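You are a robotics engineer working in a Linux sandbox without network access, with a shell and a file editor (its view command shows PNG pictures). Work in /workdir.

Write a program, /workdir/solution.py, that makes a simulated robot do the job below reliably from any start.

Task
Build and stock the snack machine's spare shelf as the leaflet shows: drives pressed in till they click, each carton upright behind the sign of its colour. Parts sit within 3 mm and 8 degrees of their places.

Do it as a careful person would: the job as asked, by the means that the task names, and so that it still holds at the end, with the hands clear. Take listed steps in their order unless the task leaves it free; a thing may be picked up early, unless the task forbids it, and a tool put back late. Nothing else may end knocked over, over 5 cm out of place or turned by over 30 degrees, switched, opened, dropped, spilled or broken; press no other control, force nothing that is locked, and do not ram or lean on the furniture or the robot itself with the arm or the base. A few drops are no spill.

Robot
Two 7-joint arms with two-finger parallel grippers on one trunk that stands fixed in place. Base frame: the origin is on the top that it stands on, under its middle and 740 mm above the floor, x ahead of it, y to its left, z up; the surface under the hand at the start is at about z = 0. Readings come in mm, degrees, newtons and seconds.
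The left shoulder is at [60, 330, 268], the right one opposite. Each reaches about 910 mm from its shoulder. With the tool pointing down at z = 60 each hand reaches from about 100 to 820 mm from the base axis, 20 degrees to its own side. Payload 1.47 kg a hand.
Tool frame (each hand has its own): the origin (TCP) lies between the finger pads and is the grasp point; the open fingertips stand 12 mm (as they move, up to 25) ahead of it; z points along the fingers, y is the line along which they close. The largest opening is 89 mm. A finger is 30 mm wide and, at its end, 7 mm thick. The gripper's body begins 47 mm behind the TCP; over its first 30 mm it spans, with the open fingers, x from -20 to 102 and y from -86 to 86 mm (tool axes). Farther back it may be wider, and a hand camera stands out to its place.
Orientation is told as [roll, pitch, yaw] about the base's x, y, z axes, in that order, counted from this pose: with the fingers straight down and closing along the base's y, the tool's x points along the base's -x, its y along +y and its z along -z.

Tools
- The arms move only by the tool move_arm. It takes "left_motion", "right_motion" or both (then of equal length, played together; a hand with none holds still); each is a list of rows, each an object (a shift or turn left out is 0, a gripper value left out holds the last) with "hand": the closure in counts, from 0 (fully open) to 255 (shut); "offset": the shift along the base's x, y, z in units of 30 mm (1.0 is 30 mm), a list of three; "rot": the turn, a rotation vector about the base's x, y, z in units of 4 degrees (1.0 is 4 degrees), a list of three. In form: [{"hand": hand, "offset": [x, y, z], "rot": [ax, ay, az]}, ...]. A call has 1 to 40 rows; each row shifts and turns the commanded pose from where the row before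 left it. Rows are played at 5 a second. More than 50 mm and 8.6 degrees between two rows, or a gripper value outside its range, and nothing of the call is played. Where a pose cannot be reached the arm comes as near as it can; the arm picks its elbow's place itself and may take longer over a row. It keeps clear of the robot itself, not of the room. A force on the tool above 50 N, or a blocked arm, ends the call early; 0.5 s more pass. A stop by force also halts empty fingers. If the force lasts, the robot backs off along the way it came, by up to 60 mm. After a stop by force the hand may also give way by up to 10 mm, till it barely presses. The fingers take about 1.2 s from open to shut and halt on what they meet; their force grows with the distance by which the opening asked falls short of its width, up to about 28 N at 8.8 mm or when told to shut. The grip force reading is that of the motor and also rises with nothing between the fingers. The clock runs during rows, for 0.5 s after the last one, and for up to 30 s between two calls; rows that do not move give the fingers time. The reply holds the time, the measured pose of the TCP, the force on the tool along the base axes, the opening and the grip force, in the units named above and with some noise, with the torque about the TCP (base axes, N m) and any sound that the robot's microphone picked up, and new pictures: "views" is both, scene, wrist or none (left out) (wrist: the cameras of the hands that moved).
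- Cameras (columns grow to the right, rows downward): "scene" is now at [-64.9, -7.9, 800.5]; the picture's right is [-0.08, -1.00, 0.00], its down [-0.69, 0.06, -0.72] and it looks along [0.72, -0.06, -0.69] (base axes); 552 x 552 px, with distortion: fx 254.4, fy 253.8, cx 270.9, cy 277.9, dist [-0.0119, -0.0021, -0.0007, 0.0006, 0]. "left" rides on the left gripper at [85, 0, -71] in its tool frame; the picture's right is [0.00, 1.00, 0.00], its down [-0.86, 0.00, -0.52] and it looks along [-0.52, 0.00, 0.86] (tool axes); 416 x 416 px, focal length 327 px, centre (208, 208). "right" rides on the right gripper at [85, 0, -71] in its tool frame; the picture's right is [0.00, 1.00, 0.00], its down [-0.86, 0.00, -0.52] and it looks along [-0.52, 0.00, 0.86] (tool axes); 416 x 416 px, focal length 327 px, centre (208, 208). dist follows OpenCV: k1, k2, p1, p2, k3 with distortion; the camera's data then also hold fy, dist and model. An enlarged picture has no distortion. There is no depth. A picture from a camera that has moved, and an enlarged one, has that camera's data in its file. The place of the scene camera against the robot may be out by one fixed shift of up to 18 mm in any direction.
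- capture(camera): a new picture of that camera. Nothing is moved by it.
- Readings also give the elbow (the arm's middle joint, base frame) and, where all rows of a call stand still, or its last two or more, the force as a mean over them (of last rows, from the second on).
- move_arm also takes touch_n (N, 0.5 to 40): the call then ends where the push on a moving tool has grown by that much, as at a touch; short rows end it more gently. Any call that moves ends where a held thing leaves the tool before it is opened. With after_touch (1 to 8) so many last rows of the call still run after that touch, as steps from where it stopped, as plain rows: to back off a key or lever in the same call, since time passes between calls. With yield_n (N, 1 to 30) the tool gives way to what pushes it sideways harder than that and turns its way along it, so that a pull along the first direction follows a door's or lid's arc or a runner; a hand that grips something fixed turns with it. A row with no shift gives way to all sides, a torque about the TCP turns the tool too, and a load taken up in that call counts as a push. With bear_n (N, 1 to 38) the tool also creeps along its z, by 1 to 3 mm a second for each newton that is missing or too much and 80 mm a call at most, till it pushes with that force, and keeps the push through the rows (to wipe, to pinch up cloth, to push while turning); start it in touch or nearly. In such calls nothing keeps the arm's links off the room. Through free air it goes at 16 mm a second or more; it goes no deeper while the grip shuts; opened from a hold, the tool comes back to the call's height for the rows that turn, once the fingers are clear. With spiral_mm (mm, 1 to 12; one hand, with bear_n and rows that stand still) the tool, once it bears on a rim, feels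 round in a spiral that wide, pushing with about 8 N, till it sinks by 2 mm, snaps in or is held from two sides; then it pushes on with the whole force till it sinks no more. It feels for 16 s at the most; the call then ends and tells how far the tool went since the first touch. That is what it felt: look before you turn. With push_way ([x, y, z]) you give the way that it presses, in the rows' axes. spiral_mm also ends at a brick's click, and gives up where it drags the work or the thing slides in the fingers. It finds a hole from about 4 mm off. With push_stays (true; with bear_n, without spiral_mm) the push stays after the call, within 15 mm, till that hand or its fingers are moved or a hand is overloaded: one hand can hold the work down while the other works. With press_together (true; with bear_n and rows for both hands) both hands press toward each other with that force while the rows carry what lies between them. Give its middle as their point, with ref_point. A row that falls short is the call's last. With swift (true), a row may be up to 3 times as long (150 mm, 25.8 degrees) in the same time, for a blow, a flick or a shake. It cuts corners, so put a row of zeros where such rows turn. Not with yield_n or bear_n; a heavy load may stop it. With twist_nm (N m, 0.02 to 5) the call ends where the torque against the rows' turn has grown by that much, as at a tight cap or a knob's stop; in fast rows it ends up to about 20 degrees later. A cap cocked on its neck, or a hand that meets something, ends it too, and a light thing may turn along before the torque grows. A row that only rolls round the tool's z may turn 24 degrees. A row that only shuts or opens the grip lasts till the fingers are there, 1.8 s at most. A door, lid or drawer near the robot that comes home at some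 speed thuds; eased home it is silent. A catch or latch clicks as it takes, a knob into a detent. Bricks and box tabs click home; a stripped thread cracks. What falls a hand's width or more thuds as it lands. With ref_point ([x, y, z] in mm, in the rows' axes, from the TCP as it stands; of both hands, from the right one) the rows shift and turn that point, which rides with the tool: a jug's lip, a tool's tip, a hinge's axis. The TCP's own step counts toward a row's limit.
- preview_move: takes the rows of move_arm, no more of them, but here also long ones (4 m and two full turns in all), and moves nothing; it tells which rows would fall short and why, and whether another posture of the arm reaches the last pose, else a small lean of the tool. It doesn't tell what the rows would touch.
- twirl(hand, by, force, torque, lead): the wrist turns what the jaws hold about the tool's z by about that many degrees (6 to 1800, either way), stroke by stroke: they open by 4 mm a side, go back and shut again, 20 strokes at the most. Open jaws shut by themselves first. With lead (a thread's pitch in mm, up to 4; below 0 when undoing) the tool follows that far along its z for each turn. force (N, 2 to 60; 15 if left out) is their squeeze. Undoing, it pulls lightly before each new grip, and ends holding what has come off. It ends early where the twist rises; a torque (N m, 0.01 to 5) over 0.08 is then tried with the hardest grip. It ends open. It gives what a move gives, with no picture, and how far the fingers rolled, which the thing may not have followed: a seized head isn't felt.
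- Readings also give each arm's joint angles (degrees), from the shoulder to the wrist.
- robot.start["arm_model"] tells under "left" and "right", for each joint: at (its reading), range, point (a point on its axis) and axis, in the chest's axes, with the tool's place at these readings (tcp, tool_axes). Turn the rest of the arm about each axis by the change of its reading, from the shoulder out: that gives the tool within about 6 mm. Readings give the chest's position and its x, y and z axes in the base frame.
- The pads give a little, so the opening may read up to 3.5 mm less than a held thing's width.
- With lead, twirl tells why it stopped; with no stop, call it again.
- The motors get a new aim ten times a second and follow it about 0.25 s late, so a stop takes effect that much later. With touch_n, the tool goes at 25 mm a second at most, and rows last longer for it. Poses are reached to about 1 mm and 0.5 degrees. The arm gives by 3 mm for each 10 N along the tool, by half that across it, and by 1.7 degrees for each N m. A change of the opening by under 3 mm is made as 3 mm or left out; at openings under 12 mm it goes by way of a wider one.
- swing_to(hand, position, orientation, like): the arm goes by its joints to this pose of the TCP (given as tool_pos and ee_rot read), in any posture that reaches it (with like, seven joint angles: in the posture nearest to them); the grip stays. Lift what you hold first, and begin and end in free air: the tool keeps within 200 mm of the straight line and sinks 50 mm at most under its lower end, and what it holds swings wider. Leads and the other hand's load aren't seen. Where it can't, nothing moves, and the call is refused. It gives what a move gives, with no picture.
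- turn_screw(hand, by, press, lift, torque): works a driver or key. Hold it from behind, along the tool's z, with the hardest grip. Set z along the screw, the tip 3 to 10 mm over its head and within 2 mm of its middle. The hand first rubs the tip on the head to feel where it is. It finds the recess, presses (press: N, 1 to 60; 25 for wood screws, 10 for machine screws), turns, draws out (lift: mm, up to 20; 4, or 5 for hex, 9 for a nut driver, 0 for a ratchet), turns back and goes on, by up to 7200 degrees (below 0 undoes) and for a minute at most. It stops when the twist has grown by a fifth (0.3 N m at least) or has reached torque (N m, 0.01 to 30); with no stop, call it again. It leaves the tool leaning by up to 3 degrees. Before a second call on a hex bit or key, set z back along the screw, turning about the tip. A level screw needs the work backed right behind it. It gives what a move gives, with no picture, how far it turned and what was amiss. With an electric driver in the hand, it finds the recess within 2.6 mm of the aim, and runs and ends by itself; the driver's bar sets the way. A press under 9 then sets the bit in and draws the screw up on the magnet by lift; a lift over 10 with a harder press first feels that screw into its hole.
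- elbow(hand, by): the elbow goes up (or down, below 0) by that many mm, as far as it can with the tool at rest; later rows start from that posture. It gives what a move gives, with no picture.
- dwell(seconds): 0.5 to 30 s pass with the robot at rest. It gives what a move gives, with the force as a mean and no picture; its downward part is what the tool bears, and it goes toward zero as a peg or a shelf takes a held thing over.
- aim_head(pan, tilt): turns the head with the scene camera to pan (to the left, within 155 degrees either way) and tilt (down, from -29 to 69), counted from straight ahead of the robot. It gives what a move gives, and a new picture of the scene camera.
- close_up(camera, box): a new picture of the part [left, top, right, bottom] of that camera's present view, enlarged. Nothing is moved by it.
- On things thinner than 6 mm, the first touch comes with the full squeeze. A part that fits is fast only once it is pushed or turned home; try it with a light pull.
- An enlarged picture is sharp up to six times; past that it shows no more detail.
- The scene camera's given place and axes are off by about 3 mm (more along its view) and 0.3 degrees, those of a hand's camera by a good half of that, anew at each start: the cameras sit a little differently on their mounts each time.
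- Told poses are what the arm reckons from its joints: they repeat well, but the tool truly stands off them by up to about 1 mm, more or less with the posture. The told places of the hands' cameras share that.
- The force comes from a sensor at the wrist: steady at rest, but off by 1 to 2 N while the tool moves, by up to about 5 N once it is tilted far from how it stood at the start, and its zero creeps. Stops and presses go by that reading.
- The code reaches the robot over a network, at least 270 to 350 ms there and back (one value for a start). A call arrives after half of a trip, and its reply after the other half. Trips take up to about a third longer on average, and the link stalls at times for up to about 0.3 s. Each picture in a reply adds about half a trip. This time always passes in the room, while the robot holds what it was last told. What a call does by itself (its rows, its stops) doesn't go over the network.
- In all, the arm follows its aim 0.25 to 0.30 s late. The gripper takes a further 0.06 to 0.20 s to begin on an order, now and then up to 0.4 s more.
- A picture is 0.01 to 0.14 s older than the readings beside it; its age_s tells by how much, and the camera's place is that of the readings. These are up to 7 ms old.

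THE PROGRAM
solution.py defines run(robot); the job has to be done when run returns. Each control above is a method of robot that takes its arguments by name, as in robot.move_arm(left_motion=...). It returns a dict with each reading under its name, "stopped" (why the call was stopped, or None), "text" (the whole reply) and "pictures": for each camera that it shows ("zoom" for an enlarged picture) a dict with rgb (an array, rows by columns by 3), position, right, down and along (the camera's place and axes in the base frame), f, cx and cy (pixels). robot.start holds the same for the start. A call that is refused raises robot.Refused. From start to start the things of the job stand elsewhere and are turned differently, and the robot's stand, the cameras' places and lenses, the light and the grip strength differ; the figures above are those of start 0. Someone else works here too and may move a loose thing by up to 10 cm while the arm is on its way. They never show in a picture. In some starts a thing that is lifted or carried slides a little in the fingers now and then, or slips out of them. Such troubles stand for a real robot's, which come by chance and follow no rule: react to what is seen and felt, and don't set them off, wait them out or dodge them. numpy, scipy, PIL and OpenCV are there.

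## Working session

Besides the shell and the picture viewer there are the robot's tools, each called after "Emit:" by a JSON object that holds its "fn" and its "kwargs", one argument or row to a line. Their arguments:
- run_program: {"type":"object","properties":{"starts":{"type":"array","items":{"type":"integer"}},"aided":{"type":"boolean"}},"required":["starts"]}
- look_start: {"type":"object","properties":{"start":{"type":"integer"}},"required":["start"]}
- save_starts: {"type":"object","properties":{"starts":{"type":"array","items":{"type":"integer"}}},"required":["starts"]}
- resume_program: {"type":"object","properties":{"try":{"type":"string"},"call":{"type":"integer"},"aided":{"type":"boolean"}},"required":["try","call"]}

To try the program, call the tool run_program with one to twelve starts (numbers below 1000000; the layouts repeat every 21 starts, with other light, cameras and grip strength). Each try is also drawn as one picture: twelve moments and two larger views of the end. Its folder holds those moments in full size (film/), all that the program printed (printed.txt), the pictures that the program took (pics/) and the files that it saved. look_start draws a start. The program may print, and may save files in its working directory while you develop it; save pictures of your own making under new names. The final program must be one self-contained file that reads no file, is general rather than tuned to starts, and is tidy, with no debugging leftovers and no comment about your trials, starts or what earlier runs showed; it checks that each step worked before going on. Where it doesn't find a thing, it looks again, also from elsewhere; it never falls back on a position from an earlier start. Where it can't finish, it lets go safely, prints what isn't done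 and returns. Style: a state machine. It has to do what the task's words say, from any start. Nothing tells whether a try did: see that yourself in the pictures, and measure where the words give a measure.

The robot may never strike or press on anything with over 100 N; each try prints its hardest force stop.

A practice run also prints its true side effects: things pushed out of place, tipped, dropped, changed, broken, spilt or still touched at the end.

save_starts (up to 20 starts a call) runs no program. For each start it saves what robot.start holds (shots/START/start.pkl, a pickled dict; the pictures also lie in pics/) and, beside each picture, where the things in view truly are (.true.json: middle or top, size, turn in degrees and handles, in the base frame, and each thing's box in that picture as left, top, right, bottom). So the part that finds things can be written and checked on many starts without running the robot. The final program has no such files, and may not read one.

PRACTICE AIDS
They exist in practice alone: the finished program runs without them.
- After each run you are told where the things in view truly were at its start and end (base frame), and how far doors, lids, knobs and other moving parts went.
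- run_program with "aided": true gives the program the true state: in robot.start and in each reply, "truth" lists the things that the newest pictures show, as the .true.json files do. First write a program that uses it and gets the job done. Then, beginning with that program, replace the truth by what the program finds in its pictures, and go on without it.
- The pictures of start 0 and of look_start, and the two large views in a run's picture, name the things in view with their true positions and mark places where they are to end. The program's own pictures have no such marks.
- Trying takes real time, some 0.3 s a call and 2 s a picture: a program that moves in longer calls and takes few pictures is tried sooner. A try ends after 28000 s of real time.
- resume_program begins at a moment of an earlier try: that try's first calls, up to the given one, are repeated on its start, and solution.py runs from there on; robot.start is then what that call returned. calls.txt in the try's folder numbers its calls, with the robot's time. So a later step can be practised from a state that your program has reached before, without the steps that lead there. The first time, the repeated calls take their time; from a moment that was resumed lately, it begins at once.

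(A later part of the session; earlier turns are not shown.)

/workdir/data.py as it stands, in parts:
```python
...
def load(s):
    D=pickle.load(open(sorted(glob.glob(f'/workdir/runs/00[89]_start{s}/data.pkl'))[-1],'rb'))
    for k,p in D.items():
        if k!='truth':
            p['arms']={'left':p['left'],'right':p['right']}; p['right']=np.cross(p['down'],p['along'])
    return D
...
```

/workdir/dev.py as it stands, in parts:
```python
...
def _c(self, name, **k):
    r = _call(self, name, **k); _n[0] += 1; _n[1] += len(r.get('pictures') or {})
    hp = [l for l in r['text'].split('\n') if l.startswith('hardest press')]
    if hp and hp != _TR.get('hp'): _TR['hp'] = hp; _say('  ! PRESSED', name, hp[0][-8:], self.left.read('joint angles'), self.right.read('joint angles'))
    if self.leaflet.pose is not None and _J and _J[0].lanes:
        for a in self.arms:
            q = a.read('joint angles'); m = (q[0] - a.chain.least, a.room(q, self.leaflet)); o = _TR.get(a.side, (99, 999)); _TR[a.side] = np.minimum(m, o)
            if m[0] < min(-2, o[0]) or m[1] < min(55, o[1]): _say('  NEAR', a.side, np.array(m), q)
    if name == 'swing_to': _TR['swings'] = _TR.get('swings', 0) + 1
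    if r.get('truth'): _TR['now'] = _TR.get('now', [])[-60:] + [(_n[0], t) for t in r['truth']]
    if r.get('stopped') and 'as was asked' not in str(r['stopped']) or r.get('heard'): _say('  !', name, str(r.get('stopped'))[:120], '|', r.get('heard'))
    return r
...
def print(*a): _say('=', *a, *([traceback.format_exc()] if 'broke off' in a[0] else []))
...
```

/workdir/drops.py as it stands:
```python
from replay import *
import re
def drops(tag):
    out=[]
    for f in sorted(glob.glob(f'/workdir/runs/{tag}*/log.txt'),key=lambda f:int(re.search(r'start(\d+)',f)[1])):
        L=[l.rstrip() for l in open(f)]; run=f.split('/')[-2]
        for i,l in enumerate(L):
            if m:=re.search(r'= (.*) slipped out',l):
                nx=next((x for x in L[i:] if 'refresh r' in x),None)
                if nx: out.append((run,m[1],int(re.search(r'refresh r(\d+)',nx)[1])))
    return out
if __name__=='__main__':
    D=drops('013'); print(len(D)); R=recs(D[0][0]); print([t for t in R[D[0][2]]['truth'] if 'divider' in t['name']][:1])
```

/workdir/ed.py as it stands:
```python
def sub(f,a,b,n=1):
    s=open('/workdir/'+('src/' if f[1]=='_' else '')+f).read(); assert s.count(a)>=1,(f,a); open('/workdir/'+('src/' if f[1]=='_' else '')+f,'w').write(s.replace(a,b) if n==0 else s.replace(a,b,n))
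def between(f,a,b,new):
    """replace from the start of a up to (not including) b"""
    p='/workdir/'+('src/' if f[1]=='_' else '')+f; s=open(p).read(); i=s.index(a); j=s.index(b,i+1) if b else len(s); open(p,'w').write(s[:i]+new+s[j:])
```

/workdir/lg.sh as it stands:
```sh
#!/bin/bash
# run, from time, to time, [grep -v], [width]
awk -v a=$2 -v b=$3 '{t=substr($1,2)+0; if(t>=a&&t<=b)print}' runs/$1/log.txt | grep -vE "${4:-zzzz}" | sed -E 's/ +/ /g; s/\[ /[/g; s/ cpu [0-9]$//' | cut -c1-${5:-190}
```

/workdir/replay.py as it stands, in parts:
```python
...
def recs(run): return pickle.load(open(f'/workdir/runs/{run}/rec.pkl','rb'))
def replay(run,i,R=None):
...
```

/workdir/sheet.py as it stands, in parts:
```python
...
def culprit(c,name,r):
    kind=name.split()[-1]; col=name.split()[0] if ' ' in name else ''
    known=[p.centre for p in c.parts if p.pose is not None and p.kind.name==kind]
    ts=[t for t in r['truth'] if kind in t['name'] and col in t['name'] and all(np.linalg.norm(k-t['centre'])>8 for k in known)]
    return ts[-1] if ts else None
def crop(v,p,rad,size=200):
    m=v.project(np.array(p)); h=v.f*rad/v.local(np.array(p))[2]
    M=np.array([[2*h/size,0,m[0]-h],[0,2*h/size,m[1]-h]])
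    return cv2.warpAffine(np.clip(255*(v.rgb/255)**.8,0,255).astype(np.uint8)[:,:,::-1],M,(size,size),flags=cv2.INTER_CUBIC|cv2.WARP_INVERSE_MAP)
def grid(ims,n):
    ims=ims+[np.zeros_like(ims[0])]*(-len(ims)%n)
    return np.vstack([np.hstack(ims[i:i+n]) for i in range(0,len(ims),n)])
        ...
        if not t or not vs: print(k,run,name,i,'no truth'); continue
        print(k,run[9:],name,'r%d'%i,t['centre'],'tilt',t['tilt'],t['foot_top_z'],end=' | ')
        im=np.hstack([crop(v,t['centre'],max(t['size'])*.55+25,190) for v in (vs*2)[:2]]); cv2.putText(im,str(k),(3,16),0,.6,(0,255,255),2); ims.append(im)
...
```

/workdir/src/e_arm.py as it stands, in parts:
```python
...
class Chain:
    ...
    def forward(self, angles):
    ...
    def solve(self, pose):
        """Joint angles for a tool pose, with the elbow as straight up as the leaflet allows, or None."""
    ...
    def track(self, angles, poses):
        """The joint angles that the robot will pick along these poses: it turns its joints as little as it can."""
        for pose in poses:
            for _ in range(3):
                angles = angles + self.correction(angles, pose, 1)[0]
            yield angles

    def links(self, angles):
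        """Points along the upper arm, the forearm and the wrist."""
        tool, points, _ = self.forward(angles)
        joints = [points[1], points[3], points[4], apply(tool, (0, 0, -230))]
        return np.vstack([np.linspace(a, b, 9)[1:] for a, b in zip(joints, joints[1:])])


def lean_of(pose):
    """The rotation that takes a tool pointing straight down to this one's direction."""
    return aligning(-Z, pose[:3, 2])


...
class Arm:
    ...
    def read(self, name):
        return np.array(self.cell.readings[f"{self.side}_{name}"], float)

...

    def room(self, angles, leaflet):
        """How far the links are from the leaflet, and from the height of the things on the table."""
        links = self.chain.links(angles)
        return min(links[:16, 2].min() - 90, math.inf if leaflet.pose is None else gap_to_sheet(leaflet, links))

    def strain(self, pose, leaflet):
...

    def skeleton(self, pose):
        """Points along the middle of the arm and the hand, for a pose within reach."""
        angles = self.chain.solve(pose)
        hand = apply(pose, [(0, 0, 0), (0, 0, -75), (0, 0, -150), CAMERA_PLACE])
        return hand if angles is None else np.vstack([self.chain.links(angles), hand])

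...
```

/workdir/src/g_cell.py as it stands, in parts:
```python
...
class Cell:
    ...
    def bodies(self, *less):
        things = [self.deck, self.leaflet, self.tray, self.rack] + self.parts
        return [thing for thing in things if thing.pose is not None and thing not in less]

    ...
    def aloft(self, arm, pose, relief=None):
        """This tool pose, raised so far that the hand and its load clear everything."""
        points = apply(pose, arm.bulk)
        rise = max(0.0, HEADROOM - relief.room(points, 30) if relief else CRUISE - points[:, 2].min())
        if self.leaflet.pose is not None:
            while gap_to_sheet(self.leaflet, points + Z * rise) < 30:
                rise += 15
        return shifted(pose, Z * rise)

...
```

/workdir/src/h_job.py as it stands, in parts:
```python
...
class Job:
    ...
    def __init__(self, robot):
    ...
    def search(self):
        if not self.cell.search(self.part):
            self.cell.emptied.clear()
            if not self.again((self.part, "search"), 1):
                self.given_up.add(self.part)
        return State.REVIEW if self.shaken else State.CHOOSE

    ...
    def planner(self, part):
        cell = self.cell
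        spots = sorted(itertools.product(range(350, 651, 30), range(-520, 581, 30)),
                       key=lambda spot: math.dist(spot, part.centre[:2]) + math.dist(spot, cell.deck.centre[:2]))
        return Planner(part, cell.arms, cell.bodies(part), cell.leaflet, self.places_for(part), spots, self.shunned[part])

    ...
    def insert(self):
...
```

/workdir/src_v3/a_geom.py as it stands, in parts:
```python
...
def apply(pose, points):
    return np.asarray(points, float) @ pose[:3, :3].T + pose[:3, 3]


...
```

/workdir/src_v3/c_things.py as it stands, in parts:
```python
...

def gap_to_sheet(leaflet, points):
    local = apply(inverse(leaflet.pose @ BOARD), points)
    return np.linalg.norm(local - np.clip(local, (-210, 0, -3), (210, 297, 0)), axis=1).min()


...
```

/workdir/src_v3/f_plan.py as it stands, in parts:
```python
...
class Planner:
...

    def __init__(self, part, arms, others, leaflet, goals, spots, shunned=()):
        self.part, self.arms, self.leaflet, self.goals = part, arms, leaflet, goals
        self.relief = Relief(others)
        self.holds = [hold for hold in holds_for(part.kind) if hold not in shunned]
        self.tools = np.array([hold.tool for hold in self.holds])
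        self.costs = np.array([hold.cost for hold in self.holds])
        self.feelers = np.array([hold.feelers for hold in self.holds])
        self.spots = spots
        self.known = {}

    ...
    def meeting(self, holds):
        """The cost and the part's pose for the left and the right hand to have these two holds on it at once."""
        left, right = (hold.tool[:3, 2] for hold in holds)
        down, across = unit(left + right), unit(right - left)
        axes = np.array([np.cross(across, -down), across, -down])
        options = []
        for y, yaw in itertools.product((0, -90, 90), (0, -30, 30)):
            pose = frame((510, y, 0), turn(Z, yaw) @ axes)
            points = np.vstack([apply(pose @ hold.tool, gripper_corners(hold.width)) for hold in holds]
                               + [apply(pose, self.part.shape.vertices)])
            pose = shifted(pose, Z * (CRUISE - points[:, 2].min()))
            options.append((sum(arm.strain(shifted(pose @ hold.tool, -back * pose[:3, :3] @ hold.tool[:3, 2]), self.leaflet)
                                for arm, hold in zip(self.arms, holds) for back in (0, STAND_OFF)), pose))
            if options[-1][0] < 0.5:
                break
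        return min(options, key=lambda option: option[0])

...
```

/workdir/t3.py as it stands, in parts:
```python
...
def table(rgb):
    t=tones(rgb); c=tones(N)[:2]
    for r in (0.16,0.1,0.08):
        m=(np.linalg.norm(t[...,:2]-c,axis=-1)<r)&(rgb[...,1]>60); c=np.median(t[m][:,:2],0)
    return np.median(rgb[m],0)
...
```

View /tmp/s.png

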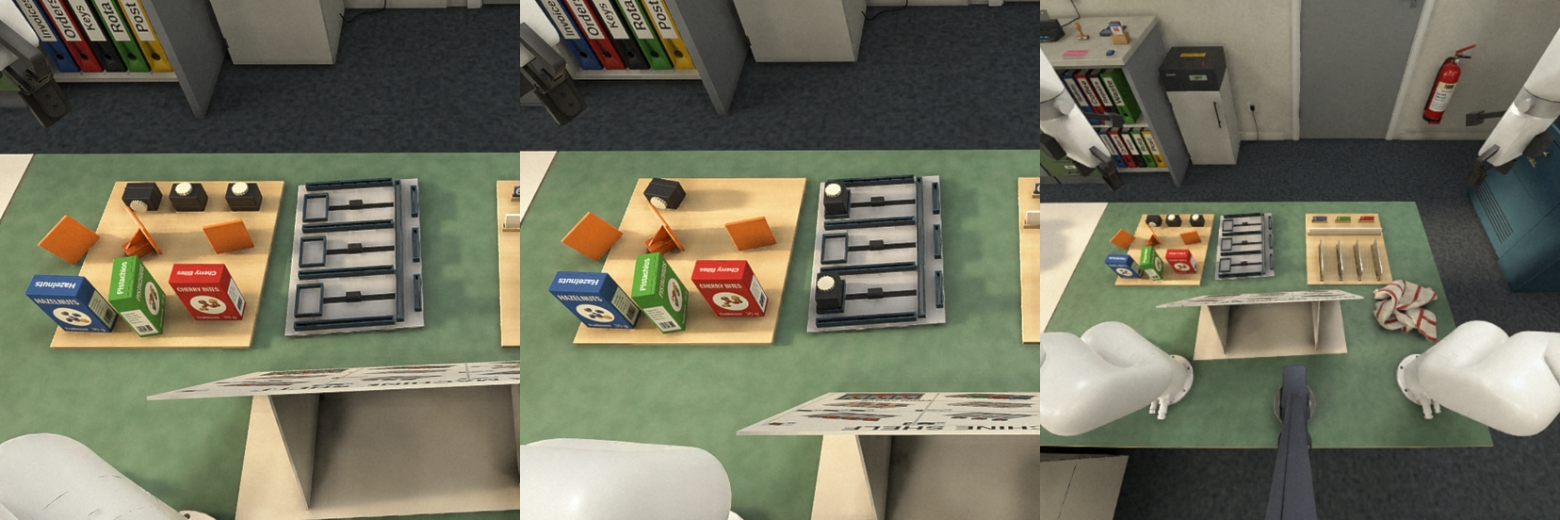

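```bash
cd /workdir && python - <<'E'
import pickle,numpy as np
s=pickle.load(open('shots/1/start.pkl','rb'))
for side in ('left','right'):
    m=s['arm_model'][side]; print(side,m['range'],m['at'])
E
cat e3.py | head -50; ls shots
```

```text
left [[-175.0, 175.0], [-116.0, 118.0], [-175.0, 175.0], [-3.0, 181.0], [-175.0, 175.0], [-95.0, 178.0], [-175.0, 175.0]] [86.04, -31.64, -58.18, 123.1, -27.27, 76.58, -141.03]
right [[-175.0, 175.0], [-116.0, 118.0], [-175.0, 175.0], [-3.0, 181.0], [-175.0, 175.0], [-95.0, 178.0], [-175.0, 175.0]] [-76.16, 36.86, 96.06, 104.5, -37.02, 81.93, -152.54]


import pickle
def run(robot):
    c = Cell(robot); out = []; log = []
    for arm in c.arms: c.park(arm)
    def go(arm, ang):
        pose = arm.chain.forward(np.array(ang, float))[0]
        o = Rotation.from_matrix(pose[:3, :3] @ DOWN).as_euler("xyz", degrees=True)
        r = c.call("swing_to", hand=arm.side, position=pose[:3, 3].tolist(), orientation=o.tolist(), like=list(map(float, ang)))
        arm.aim = arm.pose
    for arm in c.arms:
        s = arm.chain.sense * arm.sign
        pic = c.call("aim_head", pan=arm.sign * 70, tilt=55)["pictures"]["scene"]
        for ang in ([-20 * -s, 0, 0, 90, 0, 90, 0], [69 * s, 0, 0, 90, 0, 90, 0], [69 * s, 50, 0, 130, 0, 80, 0], [20 * s, 0, 0, 90, 0, 90, 0], [-21 * s, -20, 0, 90, 0, 110, 0]):
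            try: go(arm, ang)
            except Exception as e: print('refused', ang, e); continue
            z = c.call("close_up", camera="scene", box=[176, 176, 376, 376])["pictures"]["zoom"]
            out.append((arm.side, arm.read("joint angles"), z))
        c.park(arm); arm.swing(arm.rest)
    c.call("aim_head", pan=0, tilt=57)
    for arm in c.arms:
        g = arm.sign
        goals = [frame((600, g * 250, 250), tool_axes(g * 90)), frame((600, g * 250, 250), turn(unit(np.array([1., -.3, 0])), g * 30) @ tool_axes(g * 15)),
                 frame((600, g * 250, 250), turn(unit(np.array([1., -.6 * g, 0])), -g * 60) @ tool_axes(g * 60)), frame((500, -g * 60, 250), tool_axes(g * 90)), frame((450, g * 400, 250), tool_axes(g * 170)),
                 frame((590, g * 170, 220), turn(Y, -30) @ tool_axes(g * 60)), frame((590, g * 170, 220), turn(X, -g * 60) @ tool_axes(g * 120)), arm.rest]
        for goal in goals:
            poses = straight(arm.aim, goal, 45, arm.spin_to(goal))
            for k in range(0, len(poses), 4):
                a0, j0 = arm.aim, arm.read("joint angles"); r = arm.follow(poses[k:k + 4])
                log.append((arm.side, a0, poses[k:k + 4], j0, arm.read("joint angles"), arm.pose, r["text"]))
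            if goal is goals[2] or goal is goals[6]:
                j0 = arm.read("joint angles"); r = c.call("elbow", hand=arm.side, by=200); print('elbow', j0, arm.read("joint angles"), [l for l in r['text'].split('\n') if not l.startswith(('left', 'right', 'chest', 'head', 'time'))])
    pickle.dump((out, log, robot.start['arm_model']), open('e3.pkl', 'wb'))
0
1
10
11
12
13
14
15
16
17
18
19
2
3
4
5
6
7
8
9
```

```bash
cd /workdir && cat ed.py && cat slips.py && cat tplan.py && cat dry2.py | head -60 && cat tcase.py
```

```text
def sub(f,a,b,n=1):
    s=open('/workdir/'+('src/' if f[1]=='_' else '')+f).read(); assert s.count(a)>=1,(f,a); open('/workdir/'+('src/' if f[1]=='_' else '')+f,'w').write(s.replace(a,b) if n==0 else s.replace(a,b,n))
def between(f,a,b,new):
    """replace from the start of a up to (not including) b"""
    p='/workdir/'+('src/' if f[1]=='_' else '')+f; s=open(p).read(); i=s.index(a); j=s.index(b,i+1) if b else len(s); open(p,'w').write(s[:i]+new+s[j:])
import glob,re,sys
for f in sorted(glob.glob('runs/0*/log.txt')):
    if f.split('/')[1][:3] < sys.argv[1]: continue
    L=[l.rstrip() for l in open(f)]
    for i,l in enumerate(L):
        if 'held thing left' in l and '!' in l:
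            t=float(l[1:].split()[0]); g=[x for x in L[:i] if re.search(r'\] (GRASP|APPROACH|HAND_OVER) > ',x)][-1]; ch=[x for x in L[:i] if 'CHOOSE > APPROACH' in x][-1]
            nx=next((x for x in L[i:] if re.search(r'\] [A-Z_]+ > ',x)),'')
            print(f.split('/')[1],int(t),'+%d s'%(t-float(g[1:].split()[0])),re.search(r'APPROACH (.*?) \[',ch)[1],re.search(r'\] ([A-Z_]+ > [A-Z_]+)',nx)[1], 'inj' if any('INJECTED' in x for x in L[i:i+2]) else '')
from sheet import *
class _R: pass
def case(C):
    run,name,idx,st=C; rb=_R(); rb.start=pickle.load(open('/workdir/shots/1/start.pkl','rb')); j=Job(rb); c=j.cell; j.lanes=['blue','red','green']
    for b,(pose,place) in zip([c.deck,c.leaflet,c.tray,c.rack]+c.parts,st):
        b.pose=pose
        if isinstance(b,Part): b.place=place
    p=c.parts[idx]
    for a in c.arms: a.chain.keep_off(c.leaflet)
    for q in c.parts:
        if q is not p and q.place is None and q.pose is not None and (level_at([c.deck],*q.centre[:2]) or q.kind.thin and c.slot_of(q) is None): q.pose=None
    return j,c,p
if __name__=='__main__':
  for k,C in pickle.load(open(f'cases{sys.argv[1]}.pkl','rb')).items():
    if len(sys.argv)>2 and str(k) not in sys.argv[2:]: continue
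    j,c,p=case(C); t0=time.time(); pl=j.planner(p); t=pl.plan(p.pose,3)
    print(k,p.name[-4:],'g%d'%len(pl.goals) if not pl.goals else '','NONE' +str((lambda d:d and (d.arm.side,d.shift))(pl.nudge(p.pose))) if not t else ('F' if t.final else 'R' if t.relay else 'S')+'%.0f'%t.cost,'%.0fs'%(time.time()-t0) if time.time()-t0>4 else '',end='| ',flush=True)
from data import *
import time,sys
np.set_printoptions(suppress=True,precision=1,linewidth=170)
W=pickle.load(open('worlds.pkl','rb'))
class C: pass
rng=np.random.default_rng(int(sys.argv[1]))
for s in list(W)[:int(sys.argv[2])]:
    c=C(); c.robot=C(); c.robot.start=c.readings=pickle.load(open(f'shots/{s}/start.pkl','rb'))
    arms=[Arm(c,'left'),Arm(c,'right')]
    dp,tp,lp,pl=W[s]
    deck=Body(DECK,dp,'deck'); trays=[Body(PLAIN_TRAY,tp[0],'tray'),Body(RACK_TRAY,tp[1],'rack')]; lf=Body(LEAFLET,lp,'leaflet')
    for kn in ('divider','guard','sign'):
        built=[Part(KINDS[k],next(iter(KINDS[k].shapes)),dp@q) for k in BUILD_ORDER[:BUILD_ORDER.index(kn)] for q in PLACES[k]]
        loose=[Part(KINDS[k],col,p) for k,col,p in pl if BUILD_ORDER.index(k)>BUILD_ORDER.index(kn)]
        others=[deck,lf]+trays+built+loose; rel=Relief(others)
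        p=Part(KINDS[kn],next(iter(KINDS[kn].shapes)))
        x,y=rng.uniform(400,620),rng.uniform(-450,-100)
        p.pose=resting(p.shape,turn(Z,rng.uniform(0,360))@ON_FRONT,x,y,0); p.pose=shifted(p.pose,-Z*rel.room(apply(p.pose,p.shape.skin),1))
        goals=[dp@PLACES[kn][rng.integers(len(PLACES[kn]))]@f for f in p.kind.flips]
        for _ in range(3):
            t0=time.time()
            spots=sorted(itertools.product(range(350,651,30),range(-520,581,30)),key=lambda q:math.dist(q,p.centre[:2])+math.dist(q,dp[:2,3]))
            t=Planner(p,arms,others,lf,goals,spots).plan(p.pose)
            if not t: print(s,kn,p.centre,'NO PLAN %.0f'%(time.time()-t0)); break
            r=t.relay
            print(s,kn,p.centre,t.arm.side,'cost %.1f'%t.cost,'w',t.hold.width,t.hold.tool[:3,3],'->',t.target[:3,3],(r.hold.tool[:3,3],round(tilt_of(t.target@t.hold.tool))) if r else 'stage','t %.0f'%(time.time()-t0))
            if r or t.final: break
            p.pose=t.target
from sheet import *
from tplan import case
def planned(run,i,name):
    R=recs(run); st=[(p,pl) for p,pl,_ in R[i]['state']]
    rb=type('R',(),{})(); rb.start=pickle.load(open('/workdir/shots/1/start.pkl','rb')); idx=[q.name for q in Cell(rb).parts].index(name) if isinstance(name,str) else name
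    j,c,p=case(('','',idx,st)); return j,c,p,j.planner(p)
```

```bash
cd /workdir && python slips.py 014 | grep -v inj | awk '{$1=substr($1,1,3) substr($1,10); print}' | tr '\n' '|' ; echo; for f in runs/01[4-9]*/log.txt runs/02*/log.txt; do grep -cE "\] GRASP > (CARRY|HAND|LOST)" $f; done | paste -sd+ | bc; ls runs | awk -F_ '{print $1}' | uniq -c | tail -10 | tr '\n' ' '
```

```text
02021 453 +3 s pusher CARRY_OVER > LOST|02026 127 +2 s drive CARRY_OVER > LOST|02033 720 +2 s divider CARRY_OVER > LOST|02033 756 +2 s divider CARRY_OVER > LOST|02036 864 +6 s divider HAND_OVER > LOST|02144 193 +7 s drive CARRY_OVER > LOST|02144 347 +4 s pusher CARRY_OVER > LOST|02144 444 +4 s pusher CARRY_OVER > LOST|02146 745 +10 s divider GRASP > CHOOSE|02148 540 +2 s divider HAND_OVER > LOST|02148 1151 +3 s red carton CARRY_OVER > LOST|02150 1287 +2 s green sign CARRY_OVER > LOST|02152 658 +1 s guard LOST > CHOOSE|02158 130 +6 s drive CARRY_OVER > LOST|02364 391 +2 s pusher CARRY_OVER > LOST|02364 530 +3 s divider CARRY_OVER > LOST|02366 345 +3 s pusher CARRY_OVER > LOST|02366 860 +11 s divider GRASP > CHOOSE|02366 972 +10 s divider GRASP > CHOOSE|02366 1017 +11 s divider GRASP > CHOOSE|02366 1110 +11 s divider GRASP > CHOOSE|02366 1361 +1 s blue sign CARRY_OVER > LOST|02366 1591 +3 s red carton CARRY_OVER > LOST|02371 247 +6 s drive CARRY_OVER > LOST|
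      1 014       1 015       1 016       1 017       1 018       3 019       8 020       8 021       1 022       8 023 bash: bc: command not found
```

```bash
cd /workdir && python - <<'E'
from ed import *
sub('e_arm.py','''    def links(self, angles):
        """Points along the upper arm, the forearm and the wrist."""
        tool, points, _ = self.forward(angles)
        joints = [points[1], points[3], points[4], apply(tool, (0, 0, -230))]
        return np.vstack([np.linspace(a, b, 9)[1:] for a, b in zip(joints, joints[1:])])
''','''    def links(self, angles):
        """Points along the upper arm, the forearm and the wrist."""
        tool, points, _ = self.forward(angles)
        joints = [points[1], points[3], points[4], apply(tool, (0, 0, -230))]
        return np.vstack([np.linspace(a, b, 9)[1:] for a, b in zip(joints, joints[1:])])

    def flank(self, angles):
        """Points along the inner side of the upper arm, which slants up from the shoulder's housing."""
        _, points, lines = self.forward(angles)
        return np.linspace(points[1] + 90 * self.sense * lines[1], points[1] + 0.65 * (points[2] - points[1]), 12)
''')
sub('e_arm.py','''        return min(links[:16, 2].min() - 90, math.inf if leaflet.pose is None else gap_to_sheet(leaflet, links))
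''','''        gap = math.inf if leaflet.pose is None else gap_to_sheet(leaflet, links)
        return min(links[:16, 2].min() - 90, gap)

    def grazes(self, angles, leaflet, within):
        """Whether the upper arm's inner side comes within this of the leaflet, once it is known just where that is."""
        return self.chain.knows_leaflet and gap_to_sheet(leaflet, self.chain.flank(angles)) < 56 + within
''')
E
grep -n "least" src/*.py | grep -v "^src/[abd]" | cut -c1-150
```

```text
src/e_arm.py:16:        self.least = 25.0  # under this angle of the first joint, the shoulder's housing may meet the leaflet
src/e_arm.py:21:        self.least = next((angle + 1.0 for angle in range(60, -90, -1)
src/e_arm.py:45:        """The least turn of these joints toward a tool pose, and how far off the tool is."""
src/e_arm.py:69:        if angles is not None and angles[0] < self.least + 8:
src/e_arm.py:70:            angles = self.converge(angles + (self.least + 8 - angles[0]) * np.array([1, 0, -1, 0, 0, 0, 0]), pose, 0)
src/e_arm.py:207:        safe = (angles[0] > self.chain.least + 2 and self.room(angles, leaflet) > 60 and angles[2] < 40
src/f_plan.py:120:        shape.gap(points + away, 15) > least for away in (0, 20 * Z, 45 * Z, -20 * between[:3, 2], -45 * between[:3, 2])
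src/f_plan.py:121:        for shape, least in ((finger_shape(taker.opening(8)), 6), (finger_shape(taker.width), 6), (HAND, 12)))
src/f_plan.py:328:        shape, least = self.part.shape, min(self.relief.room(self.bedding(start), 1), 0) - 2
src/f_plan.py:337:                if self.relief.room(points, 1) < least or not 330 < points[:, 0].mean() < 650:
src/g_cell.py:303:        for lean, play, least in ((0, 0.5, 0.68), (14, 4, 0.82), (-14, 4, 0.82)):
src/g_cell.py:305:            if fit(part, views, self.scenery(part), spread(0.6, 0.6, 0.1, play, 0.05, 0.5), part.pose, (5, 3, 2), True) > least:
```

```bash
cd /workdir && python - <<'E'
from ed import *
import re
between('e_arm.py','    def room(self, angles, leaflet):','    def skeleton(','''    def room(self, angles):
        """How far the middles of the links are from the leaflet and from the height of the things on the table."""
        links = self.chain.links(angles)
        return min(links[:16, 2].min() - 90, gap_to_sheet(self.cell.leaflet, links))

    def is_clear(self, angles, spare=0):
        return self.room(angles) > 60 + spare and gap_to_sheet(self.cell.leaflet, self.chain.flank(angles)) > 58 + spare

    def strain(self, pose):
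        """What it costs the arm to hold this pose; infinite if it is out of reach or leaves the links too little room."""
        angles = self.chain.solve(pose)
        if angles is None or not self.is_clear(angles, 4):
            return math.inf
        return max(0, 55 - angles[3]) / 15 + max(0, 20 - abs(angles[5])) / 8 + (max(0, 95 - self.room(angles)) / 20) ** 2

    def safe_rows(self, poses):
        """How many of these poses the arm can follow before it comes too near anything or its elbow swings out."""
        safe = (angles[0] > self.chain.least + 2 and angles[2] < 40 and self.is_clear(angles)
                for angles in self.chain.track(self.read("joint angles"), poses))
        return sum(itertools.takewhile(bool, safe))

''')
sub('c_things.py','''def gap_to_sheet(leaflet, points):
''','''def gap_to_sheet(leaflet, points):
    if leaflet.pose is None:
        return math.inf
''')
sub('g_cell.py','''        if self.leaflet.pose is not None:
            while gap_to_sheet(self.leaflet, points + Z * rise) < 30:
                rise += 15
''','''        while gap_to_sheet(self.leaflet, points + Z * rise) < 30:
            rise += 15
''')
for f in ('f_plan.py','g_cell.py','h_job.py'):
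    s=open('src/'+f).read()
    s=s.replace(', self.leaflet)\n                                for arm, hold','@@').replace('@@',')\n                                for arm, hold')
    s=re.sub(r'(strain|safe_rows)\(((?:[^()]|\((?:[^()]|\([^()]*\))*\))*?), (?:self|cell)\.leaflet\)',r'\1(\2)',s)
    open('src/'+f,'w').write(s)
sub('f_plan.py','''    def __init__(self, part, arms, others, leaflet, goals, spots, shunned=()):
        self.part, self.arms, self.leaflet, self.goals = part, arms, leaflet, goals''','''    def __init__(self, part, arms, others, goals, spots, shunned):
        self.part, self.arms, self.goals = part, arms, goals''')
sub('h_job.py','cell.bodies(part), cell.leaflet, self.places_for','cell.bodies(part), self.places_for')
sub('dev.py','a.room(q, self.leaflet))','min(a.room(q), gap_to_sheet(self.leaflet, a.chain.flank(q))))')
E
grep -n "leaflet" src/f_plan.py src/g_cell.py src/h_job.py | cut -c1-170; cat lib.py; ./mk.sh dev.py; python -c "import solution"
```

```text
src/g_cell.py:17:        self.deck, self.leaflet = Body(DECK, None, "deck"), Body(LEAFLET, None, "leaflet")
src/g_cell.py:34:        things = [self.deck, self.leaflet, self.tray, self.rack] + self.parts
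src/g_cell.py:45:            return Relief(self.bodies(arm.held, self.leaflet))
src/g_cell.py:52:        while gap_to_sheet(self.leaflet, points + Z * rise) < 30:
src/g_cell.py:167:    # ---- the deck, the trays and the leaflet
src/g_cell.py:223:    def spot_leaflet(self):
src/g_cell.py:226:        self.leaflet.pose = resting(LEAFLET, np.eye(3), 200, 0, 0)
src/g_cell.py:228:            self.leaflet.pose = matches(LEAFLET, spins(-24, 25, 3), sights, (*self.leaflet.centre[:2], 0), reach, 5)[0][1]
src/g_cell.py:229:        fit(self.leaflet, [view], [TABLE], LYING_FLAT, spans=(10, 6, 3))
src/h_job.py:59:        cell.spot_leaflet()
src/h_job.py:66:    def read_leaflet(self):
src/h_job.py:67:        cell, tries = self.cell, self.tries["leaflet"]
src/h_job.py:68:        panel = apply(cell.leaflet.pose @ BOARD, (np.mean(PLAN_PANEL[0]) - 70, np.mean(PLAN_PANEL[1]) + 50, 0))
src/h_job.py:70:        if view and fit(cell.leaflet, [view], [TABLE], LYING_FLAT, spans=(8, 5, 3)) > 0.2:
src/h_job.py:71:            self.lanes = read_lanes(view, cell.leaflet)
src/h_job.py:75:                arm.chain.keep_off(cell.leaflet)
src/h_job.py:78:        cell.spot_leaflet()
src/h_job.py:79:        return State.READ_LEAFLET if self.again("leaflet", 3) else State.FINISH
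import glob,os,sys,time,re
exec('\n'.join(open(f).read() for f in sorted(glob.glob(os.path.dirname(os.path.abspath(__file__))+'/src/*.py'))))
import pickle,json
from mont import mont
def draw(view,outlines,scale=2,gamma=1):
    im=cv2.resize(np.clip(255*(view.rgb/255)**gamma,0,255).astype(np.uint8)[:,:,::-1],None,fx=scale,fy=scale,interpolation=cv2.INTER_CUBIC)
    for o in outlines:
        ok=(o.strength>0.15)&(np.linalg.norm(o.found-o.pixels,axis=1)<1.5)
        for p,k in zip(o.pixels,ok):
            q=((p+0.5)*scale-0.5)*16
            cv2.circle(im,(int(q[0]),int(q[1])),16,(0,255,255) if k else (255,0,255),-1,cv2.LINE_AA,4)
    return im
```

```bash
cd /workdir && ./lg.sh 023_start72 1312 1860 "follow_deck|calibrate|trays" 200 | head -60
```

```text
[1312 #588] confirm r163 blue carton True 0.88 [395.5 321.8 55.5] moved [0.2 2.3 -1.3 0.3 -4.3 -6.7] | err [1.8 -0.5 -0.5] tilt 0 yaw 90.0
[1312 #588] APPROACH > CHOOSE
[1312 #588] CHOOSE > APPROACH blue carton [395.5 321.8 55.5] left to place [402.7 -148.5 6.7] cost 0.3 w30 open 46/42 tilt 0/0 tcp [0. 0. 91.4]
[1316 #591] confirm r164 blue carton True 0.92 [395.6 321.8 55.5] moved [0.1 0. 0. -0. -0. 0. ] | err [1.8 -0.5 -0.5] tilt 0 yaw 90.0
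[1316 #591] APPROACH > GRASP
[1324 #595] GRASP > CARRY_OVER width 29.2 F [0.8 0.6 -0.3] grip 24.4
[1328 #596] ! move_arm None | thud
[1332 #598] INJECTED drop blue carton row 13 of 17 [402.6 -112.4 171.2]
[1332 #598] CARRY_OVER > LOST width 0.0 F [0.6 0.7 0.1] grip 19.5
[1332 #598] = blue carton slipped out of the fingers
[1334 #599] LOST > CHOOSE
[1334 #599] CHOOSE > SEARCH
[1355 #608] refresh r165 found | missing blue carton
[1373 #614] refresh r166 found | missing blue carton
[1391 #621] refresh r167 found | missing blue carton
[1404 #626] refresh r168 found | missing blue carton
[1424 #633] confirm r170 green carton True 0.92 [394.2 236.1 55.5] moved [-1.2 -0.1 -0.4 -0. -0. -0.1] | err [1.1 0.8 -0.5] tilt 0 yaw 90.0
[1424 #633] refresh r169 found | missing blue carton
[1440 #639] confirm r172 green carton True 0.93 [395.1 236.2 55.5] moved [0.9 0.1 -0.5 0. -0. 0.2] | err [1.2 -0.1 -0.5] tilt 0 yaw 90.0
[1440 #639] refresh r171 found | missing blue carton
[1462 #647] refresh r173 found | missing blue carton
[1481 #653] refresh r174 found | missing blue carton
[1481 #653] SEARCH > REVIEW cpu 20
[1492 #657] sits_right r176 drive False 0.34 off [0.1 0.5 0. -0.3 -0. -0. ] | err [0.5 0.6 -0.8] tilt 0 yaw -2.0
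[1500 #661] sits_right r177 drive False 0.22 off [-0.1 -0.5 -0. -0.4 -0.1 0.1] | err [0.8 1.2 -0.8] tilt 0 yaw -2.0
[1500 #661] sits_right r178 drive True 0.97 off [-0. -0.1 -0.1 -0.4 0.3 -0.1] | none near
[1500 #661] sits_right r179 drive True 0.94 off [0. 0.2 0. 0.6 0.2 0.2] | none near
[1500 #661] sits_right r180 pusher True 0.61 off [-0.4 -0.7 0. -0.5 -0. -0.3] | err [1. 1.2 -0.2] tilt 0 yaw -3.0
[1500 #661] sits_right r181 pusher True 0.96 off [-0.1 -0.6 -0.1 -0.2 0.2 -0.4] | err [1. 1.7 -0.2] tilt 0 yaw -3.0
[1500 #661] sits_right r182 pusher True 0.8 off [-0.7 0.4 -0.1 -0.7 0.1 -0.2] | err [1.1 -0.1 -0.2] tilt 0 yaw -2.0
[1500 #661] sits_right r183 divider True 0.95 off [0.1 0.3 -0. 0.3 0.7 -0.4] | err [1.4 -0.2 -0.3] tilt 0 yaw 178.0
[1500 #661] sits_right r184 divider True 0.77 off [1. -2. -0.4 1. -0.6 0. ] | err [0.1 -0.8 -0.3] tilt 0 yaw 178.0
[1500 #661] sits_right r185 divider True 0.89 off [-0.1 -0.7 -0.3 -0. 2.9 -1.3] | err [-0.3 0.2 -0.3] tilt 0 yaw 178.0
[1500 #661] sits_right r186 divider True 0.88 off [0.1 -0.3 -0.4 -0.1 3. 1.7] | err [-0.1 0.4 -0.3] tilt 1 yaw 178.0
[1500 #661] sits_right r187 guard True 0.96 off [0.2 0.3 -0. -0.2 -0.4 0.2] | err [-0.4 0.1 -0.3] tilt 0 yaw -2.0
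[1500 #661] sits_right r188 red sign False 0.45 off [0. 0.7 -0.1 -0.6 0. -0. ] | err [0.7 0. -0.3] tilt 0 yaw -2.0
[1517 #665] sits_right r189 red sign True 1.0 off [0.3 -0.4 -0. -1.1 -0. -0.2] | err [0. 0.5 -0.3] tilt 0 yaw -2.0
[1517 #665] sits_right r190 green sign True 0.95 off [-0.1 -0.1 0. -0.6 -0.1 -0.1] | err [0.4 -0.8 -0.3] tilt 0 yaw 178.0
[1517 #665] sits_right r191 blue sign True 0.92 off [0.2 0.7 -0.1 -0.6 -0.3 -0.9] | err [0.7 0.2 -0.3] tilt 0 yaw -3.0
[1517 #665] sits_right r192 red carton True 0.84 off [-1.1 -0.3 -0.2 0.3 -0.5 -0.2] | err [1.5 -0.1 -0.8] tilt 0 yaw 178.0
[1517 #665] REVIEW > CHOOSE
[1517 #665] CHOOSE > SEARCH
[1537 #674] refresh r193 found | missing drive,blue carton
[1562 #680] refresh r194 found | missing drive,blue carton
[1588 #688] refresh r195 found blue carton [407.7 -69.5 20.8] [-0.03, 0.97, -0.25] | missing drive
[1600 #692] confirm r197 blue carton True 0.51 [404.5 -75.4 20.6] moved [-3.3 -5.9 -0.1 1. 3. -1.5] | none near
[1600 #692] refresh r196 found | missing drive
[1615 #698] refresh r198 found | missing drive
[1630 #703] refresh r199 found | missing drive
[1644 #709] confirm r201 green carton True 0.92 [394.1 235.9 55.5] moved [-1. -0.3 -0.4 -0. -0. -0.2] | err [0.9 0.9 -0.5] tilt 0 yaw 90.0
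[1644 #709] refresh r200 found | missing drive
[1663 #716] confirm r203 green carton True 0.92 [395.2 236. 55.5] moved [1.1 0.1 -0.5 0. -0. 0.2] | err [1. -0.2 -0.5] tilt 0 yaw 90.0
[1663 #716] confirm r204 blue carton True 0.56 [408.5 -82.5 20.6] moved [4.2 -6.9 -0.2 3.8 -4.3 2.2] | none near
[1663 #716] refresh r202 found drive [217.6 339.6 19.1] [-0.29, 0.13, 0.95] | missing 
[1663 #716] SEARCH > CHOOSE cpu 35
[1663 #716] CHOOSE > CHOOSE cpu 203
[1663 #716] CHOOSE > SEARCH
[1707 #723] SHORT left [-34.3 9.4 0.2 2. 0.1 -63.2] [15.7 -76.1 -13.9 168.1 -7.8 90. -110.7] [0.7 0.8 0.1] []
[1716 #728] refresh r205 found | missing drive
[1732 #734] refresh r206 found | missing drive
```

```bash
cd /workdir && grep -nE "INJECTED.*carton" -A6 runs/023_start{64,78}/log.txt | grep -E "INJ|refresh" | cut -c1-170; cat > /tmp/a.py <<'E'
import sys; sys.path.insert(0,'/workdir')
from sheet import *
ims=[]
for run,i,name in (('023_start72',165,'blue carton'),('023_start78',None,'blue carton'),('023_start64',None,'red carton')):
    R=recs(run)
    if i is None:
        L=open(f'runs/{run}/log.txt').read(); k=[m.end() for m in re.finditer('INJECTED drop '+name,L)][-1]; i=int(re.search(r'refresh r(\d+) found(?! \| missing \n)',L[k:])[1])
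    c,_,vs,r=replay(run,i,R); t=culprit(c,name,r); print(run,i,t and {k:t[k] for k in ('centre','tilt','yaw','foot_top_z')},len(vs))
    if t: ims+=[crop(v,t['centre'],110,340) for v in (vs*3)[:3]]
cv2.imwrite('/tmp/s.png',grid(ims,3))
E
python /tmp/a.py
```

```text
runs/023_start64/log.txt:382:[1241 #577]   INJECTED drop red carton row 11 of 14 [507.3 -32.1 167.9]
runs/023_start64/log.txt-388-[1263 #587]    refresh r142 found  | missing red carton
runs/023_start78/log.txt:360:[1173 #530]   INJECTED drop blue carton row 12 of 16 [414.7 157.5 171.5]
runs/023_start78/log.txt-366-[1191 #540]    refresh r135 found blue carton [416.6 215.   21.4] [-0.06, 1.0, 0.07] | missing 
023_start72 165 {'centre': [408.0, -61.0, 60.0], 'tilt': 66, 'yaw': 6.0, 'foot_top_z': [27.0, 94.0]} 3
023_start78 135 {'centre': [423.0, 216.0, 61.0], 'tilt': 62, 'yaw': -175.0, 'foot_top_z': [21.0, 101.0]} 2
023_start64 142 {'centre': [492.0, 63.0, 61.0], 'tilt': 90, 'yaw': 27.0, 'foot_top_z': [46.0, 76.0]} 3
```

View /tmp/s.png

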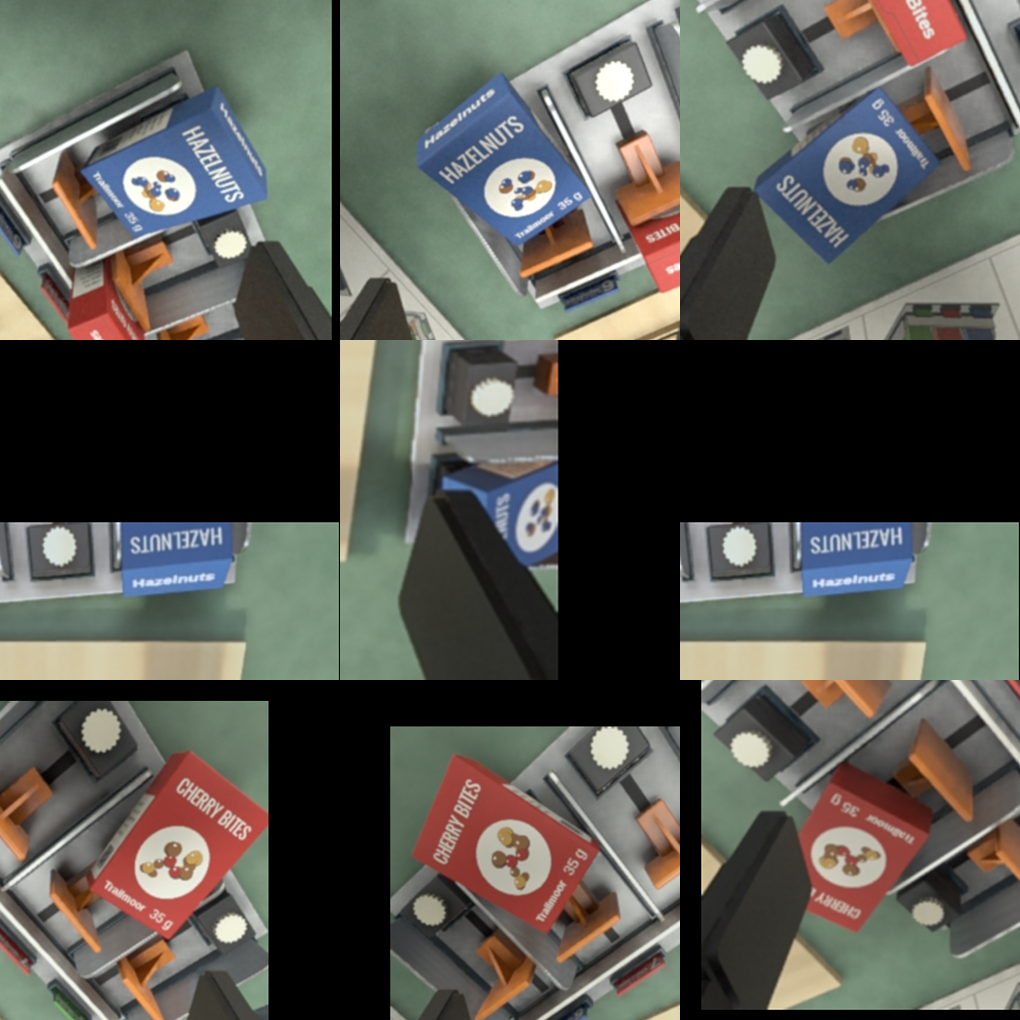

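```bash
cd /workdir && ./lg.sh 023_start66 515 556 "follow_deck|calibrate|trays" 250 | head -24; echo ...;  ./lg.sh 023_start66 815 1190 "follow_deck|calibrate|trays|confirm r.* (pusher|.*carton|drive|guard|.*sign)|SEARCH|refresh|APPROACH > GRASP" 215 | head -48
```

```text
[516 #240] confirm r74 divider True 0.93 [420. -344.4 32. ] moved [-0.1 0.5 -0. -0.1 0. -0.2] | err [0. 0.6 -0. ] tilt 0 yaw 90.0
[516 #240] confirm r75 divider True 0.92 [419.7 -405.3 32. ] moved [0.1 -0.3 0. 0.1 0. -0.1] | err [-0.3 -0.3 0. ] tilt 0 yaw 90.0
[516 #240] confirm r76 divider True 0.97 [419.5 -464.9 32. ] moved [-0. -0.8 0. 0.4 -0. -0.1] | err [-0.5 0.1 -0. ] tilt 0 yaw 90.0
[516 #240] confirm r77 guard True 0.97 [539.8 -375.2 25. ] moved [0.2 0.3 0. -0. 0.1 0.1] | err [-0.2 0.2 -0. ] tilt 0 yaw 90.0
[516 #240] refresh r73 found divider [448.9 -251. 25.5] [-0.04, -0.04, -1.0] | missing 
[516 #240] SEARCH > CHOOSE cpu 15
[516 #240] CHOOSE > APPROACH divider [448.9 -251. 25.5] right to relay [510. 0. 120.] cost 4.4 w3 open 31/15 tilt 3/90 tcp [0. 0. -9.6]
[528 #243] confirm r78 divider True 0.73 [447.9 -253.1 25.8] moved [-0.9 -2.2 0.4 -0.9 0.2 -0.2] | err [1.5 -0.5 6.2] tilt 0 yaw 104.0
[528 #243] APPROACH > GRASP
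[538 #247] GRASP > HAND_OVER width 2.7 F [-0.3 0. -0.3] grip 24.7
[543 #248] SHORT right [-0.1 9. 11. -0.6 -0.9 0.6] [1.1 35.5 11. 119.4 95.6 79.7 23.7] [-0.9 9.1 18.2] []
[545 #249] ! move_arm None | pop
[545 #249] SHORT right [-0.6 -9.3 -10.5 0.5 0.9 -0.6] [-0.9 21.1 12.1 124.2 96.1 80.3 34.2] [0.5 0.3 -1.9] ['heard: pop']
[549 #252] SHORT right [-0.3 9.2 9.9 -0.2 -1.3 1. ] [-2.2 36.6 14.7 118.9 94. 78.3 23.1] [1. 11.6 16.4] []
[549 #252] HAND_OVER > LOST width 2.7 F [1. 11.6 16.4] grip 25.3
[549 #252] LOST > PUT_BACK
[554 #253] SHORT right [0.2 -10. -9.7 1.1 0.5 -1.5] [0. -1.9 10.7 145.1 -2.3 35. -0.7] [-0.3 0. -0.1] []
...
[817 #369] INJECTED drop divider row 4 of 14 [465.8 -226. 144.4]
[817 #369] CARRY_OVER > LOST width 0.0 F [-0.6 0.1 0. ] grip 22.8
[817 #369] = divider slipped out of the fingers
[819 #370] LOST > CHOOSE
[836 #379] CHOOSE > APPROACH divider [435.6 -235.3 10.5] right to relay [510. 0. 132.8] cost 6.1 w48 open 64/60 tilt 11/45 tcp [-45.6 -23.5 24. ]
[849 #382] confirm r111 divider True 0.91 [436.4 -235.4 9.6] moved [0.1 0.6 -9. 11.2 0.6 -0.6] | err [0.2 0.4 -0.4] tilt 99 yaw -90.0
[858 #384] touch right at [397.5 -253.3 33.7] short [0.9 0.9 5.5] F [-0.7 0.3 0.7] T [-0.08, -0.08, 0.04]
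[860 #385] ! move_arm stopped in row 1 (right hand): the held thing left the tool; the commanded pose is now the measured one | None
[860 #385] pinch failed 39.9 48
[864 #387] SHORT right [0.9 -0.1 3.4 -0.1 -0.5 0.3] [26.5 -15. -8.9 145.6 -12.1 53.7 -2.3] [-0.6 0.4 -0.1] []
[864 #387] GRASP > CHOOSE width 63.6 F [-0.6 0.4 -0.1] grip 0.0
[884 #397] CHOOSE > APPROACH divider [433.6 -229.2 7.1] right to stage [518. 149.2 9.5] cost 8.3 w48 open 64/60 tilt 8/0 tcp [0. -23.5 24. ] cpu 18
[911 #400] confirm r116 divider True 0.78 [434. -229.6 7.1] moved [-0.5 -0. -5.5 8.1 0.3 -0.7] | err [0.7 0.9 -0.9] tilt 97 yaw -90.0
[920 #402] touch right at [435.7 -228.1 26.2] short [1.2 0.1 4.7] F [-0.8 0. 1.3] T [-0.09, -0.1, 0.03]
[925 #405] GRASP > CARRY_OVER width 47.7 F [-0.4 0.3 -0.5] grip 27.3
[935 #409] CARRY_OVER > ALIGN width 47.7 F [-0.4 0.3 -0.4] grip 27.8
[936 #412] sight_load r117 0.90 n3 grip [-1.4 -0.9 -1.3 -1.2 -0.2 0.2] deck [487.2 -51.4] -170.67 | err [1.2 1. -0.2] tilt 92 yaw -104.0
[936 #412] ALIGN > INSERT
[943 #414] touch right at [531.4 169. 31.3] short [0.6 0.4 13.7] F [-0.1 0.1 0.8] T [-0.02, 0.0, 0.03]
[943 #414] INSERT > RELEASE off seat [0.6 0.4 -0.3] F [-0.1 0.1 0.8]
[946 #416] RELEASE > CHECK
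[947 #419] confirm r118 divider True 0.99 [530.3 170.5 9.5] moved [0.3 0.5 -0.5 -0. -0. 0.2] | err [0.5 0.5 -0.3] tilt 90 yaw -84.0
[947 #419] CHECK > CHOOSE
[947 #419] CHOOSE > APPROACH divider [530.3 170.5 9.5] left to relay [510. 0. 125.4] cost 4.9 w48 open 64/60 tilt 0/45 tcp [-57. -23.5 24. ]
[962 #425] confirm r119 divider True 0.83 [531. 171. 11.6] moved [0.4 0.9 -0.2 0. 0. 0. ] | err [0.9 -1.6 0.4] tilt 90 yaw -84.0
[970 #427] touch left at [482.6 199.8 30.4] short [0.7 0. 4. ] F [-1.8 -0.2 0.6] T [0.03, -0.21, 0.0]
[972 #428] ! move_arm stopped in row 1 (left hand): the held thing left the tool; the commanded pose is now the measured one | None
[972 #428] pinch failed 38.7 48
[976 #430] SHORT left [1.5 1. 3.7 -0.1 -0.3 0.1] [16.3 1.6 -0.8 129.4 3.8 49.6 -16.5] [-0.8 0. -0.2] []
[976 #430] GRASP > CHOOSE width 63.9 F [-0.8 0. -0.2] grip 0.1
[979 #431] SHORT left [2.6 -0.3 2.5 -0.1 -0.2 0.2] [3.6 -20.1 -15.2 112.6 -5. 86.8 -40.2] [-0.5 -0.1 -0.1] []
[996 #440] CHOOSE > APPROACH divider [529.2 167.4 9.6] left to relay [510. 0. 125.4] cost 5.0 w48 open 64/60 tilt 0/45 tcp [57. -23.5 24. ]
[1006 #443] confirm r122 divider True 0.81 [528.7 167.9 10.9] moved [-0.7 0.1 -0.4 0.3 0.2 -0. ] | err [-0.7 -0.9 0.6] tilt 90 yaw -84.0
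[1014 #445] touch left at [578.5 140.1 30.9] short [0.3 0.4 5.3] F [-1. -0.1 0.4] T [0.0, -0.11, 0.01]
[1017 #446] ! move_arm stopped in row 1 (left hand): the held thing left the tool; the commanded pose is now the measured one | None
[1017 #446] pinch failed 39.3 48
[1020 #448] SHORT left [1.7 1. 4.6 -0.3 -0.2 -0.2] [24.7 20.7 -6.7 104. 6.5 55.7 -15.9] [-0.8 0.1 -0.3] []
[1020 #448] GRASP > CHOOSE width 64.5 F [-0.8 0.1 -0.3] grip 0.0
[1024 #449] SHORT left [2.7 0.4 2.9 -0.2 -0.1 -0.3] [9.1 -20.6 -19.6 112.3 -6.6 87.1 -39.3] [-0.6 0. -0.2] []
[1026 #450] SHORT left [1.7 0.6 2.7 -0.2 -0.1 -0.3] [9.1 -20.8 -19.6 112.5 -6.7 87.1 -39.3] [-0.7 -0.3 0. ] []
[1031 #453] SHORT left [1.6 0.6 2.8 0. 0.4 -0.2] [29.1 6.6 -10.1 112.5 7.9 66.8 -134.6] [-0.6 -0.2 0. ] []
[1032 #454] SHORT left [1.2 1. 2.7 -0.1 0.3 -0. ] [29.1 6.4 -10.1 112.6 7.9 66.8 -134.5] [-0.7 -0.1 -0.2] []
[1044 #460] CHOOSE > APPROACH divider [527.2 163.4 11.8] left to relay [510. 0. 125.4] cost 4.9 w48 open 64/60 tilt 3/45 tcp [57. 23.5 24. ]
[1054 #463] confirm r125 divider True 0.84 [528. 163.8 10.9] moved [0.4 0.8 -2.6 -2.7 2. 0. ] | err [-1. 0.9 0.3] tilt 90 yaw -86.0
[1062 #465] touch left at [480.3 194.5 30.7] short [0.3 0.1 4.9] F [-0.9 -0.4 0.5] T [0.03, -0.13, 0.0]
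[1064 #466] pinch failed 39.9 48
[1068 #468] GRASP > CHOOSE width 63.9 F [-0.7 0.2 -0.6] grip 0.0
[1088 #479] CHOOSE > APPROACH divider [526.5 161.2 11.7] left to relay [510. 0. 132.8] cost 5.1 w48 open 64/60 tilt 3/45 tcp [45.6 -23.5 24. ]
```

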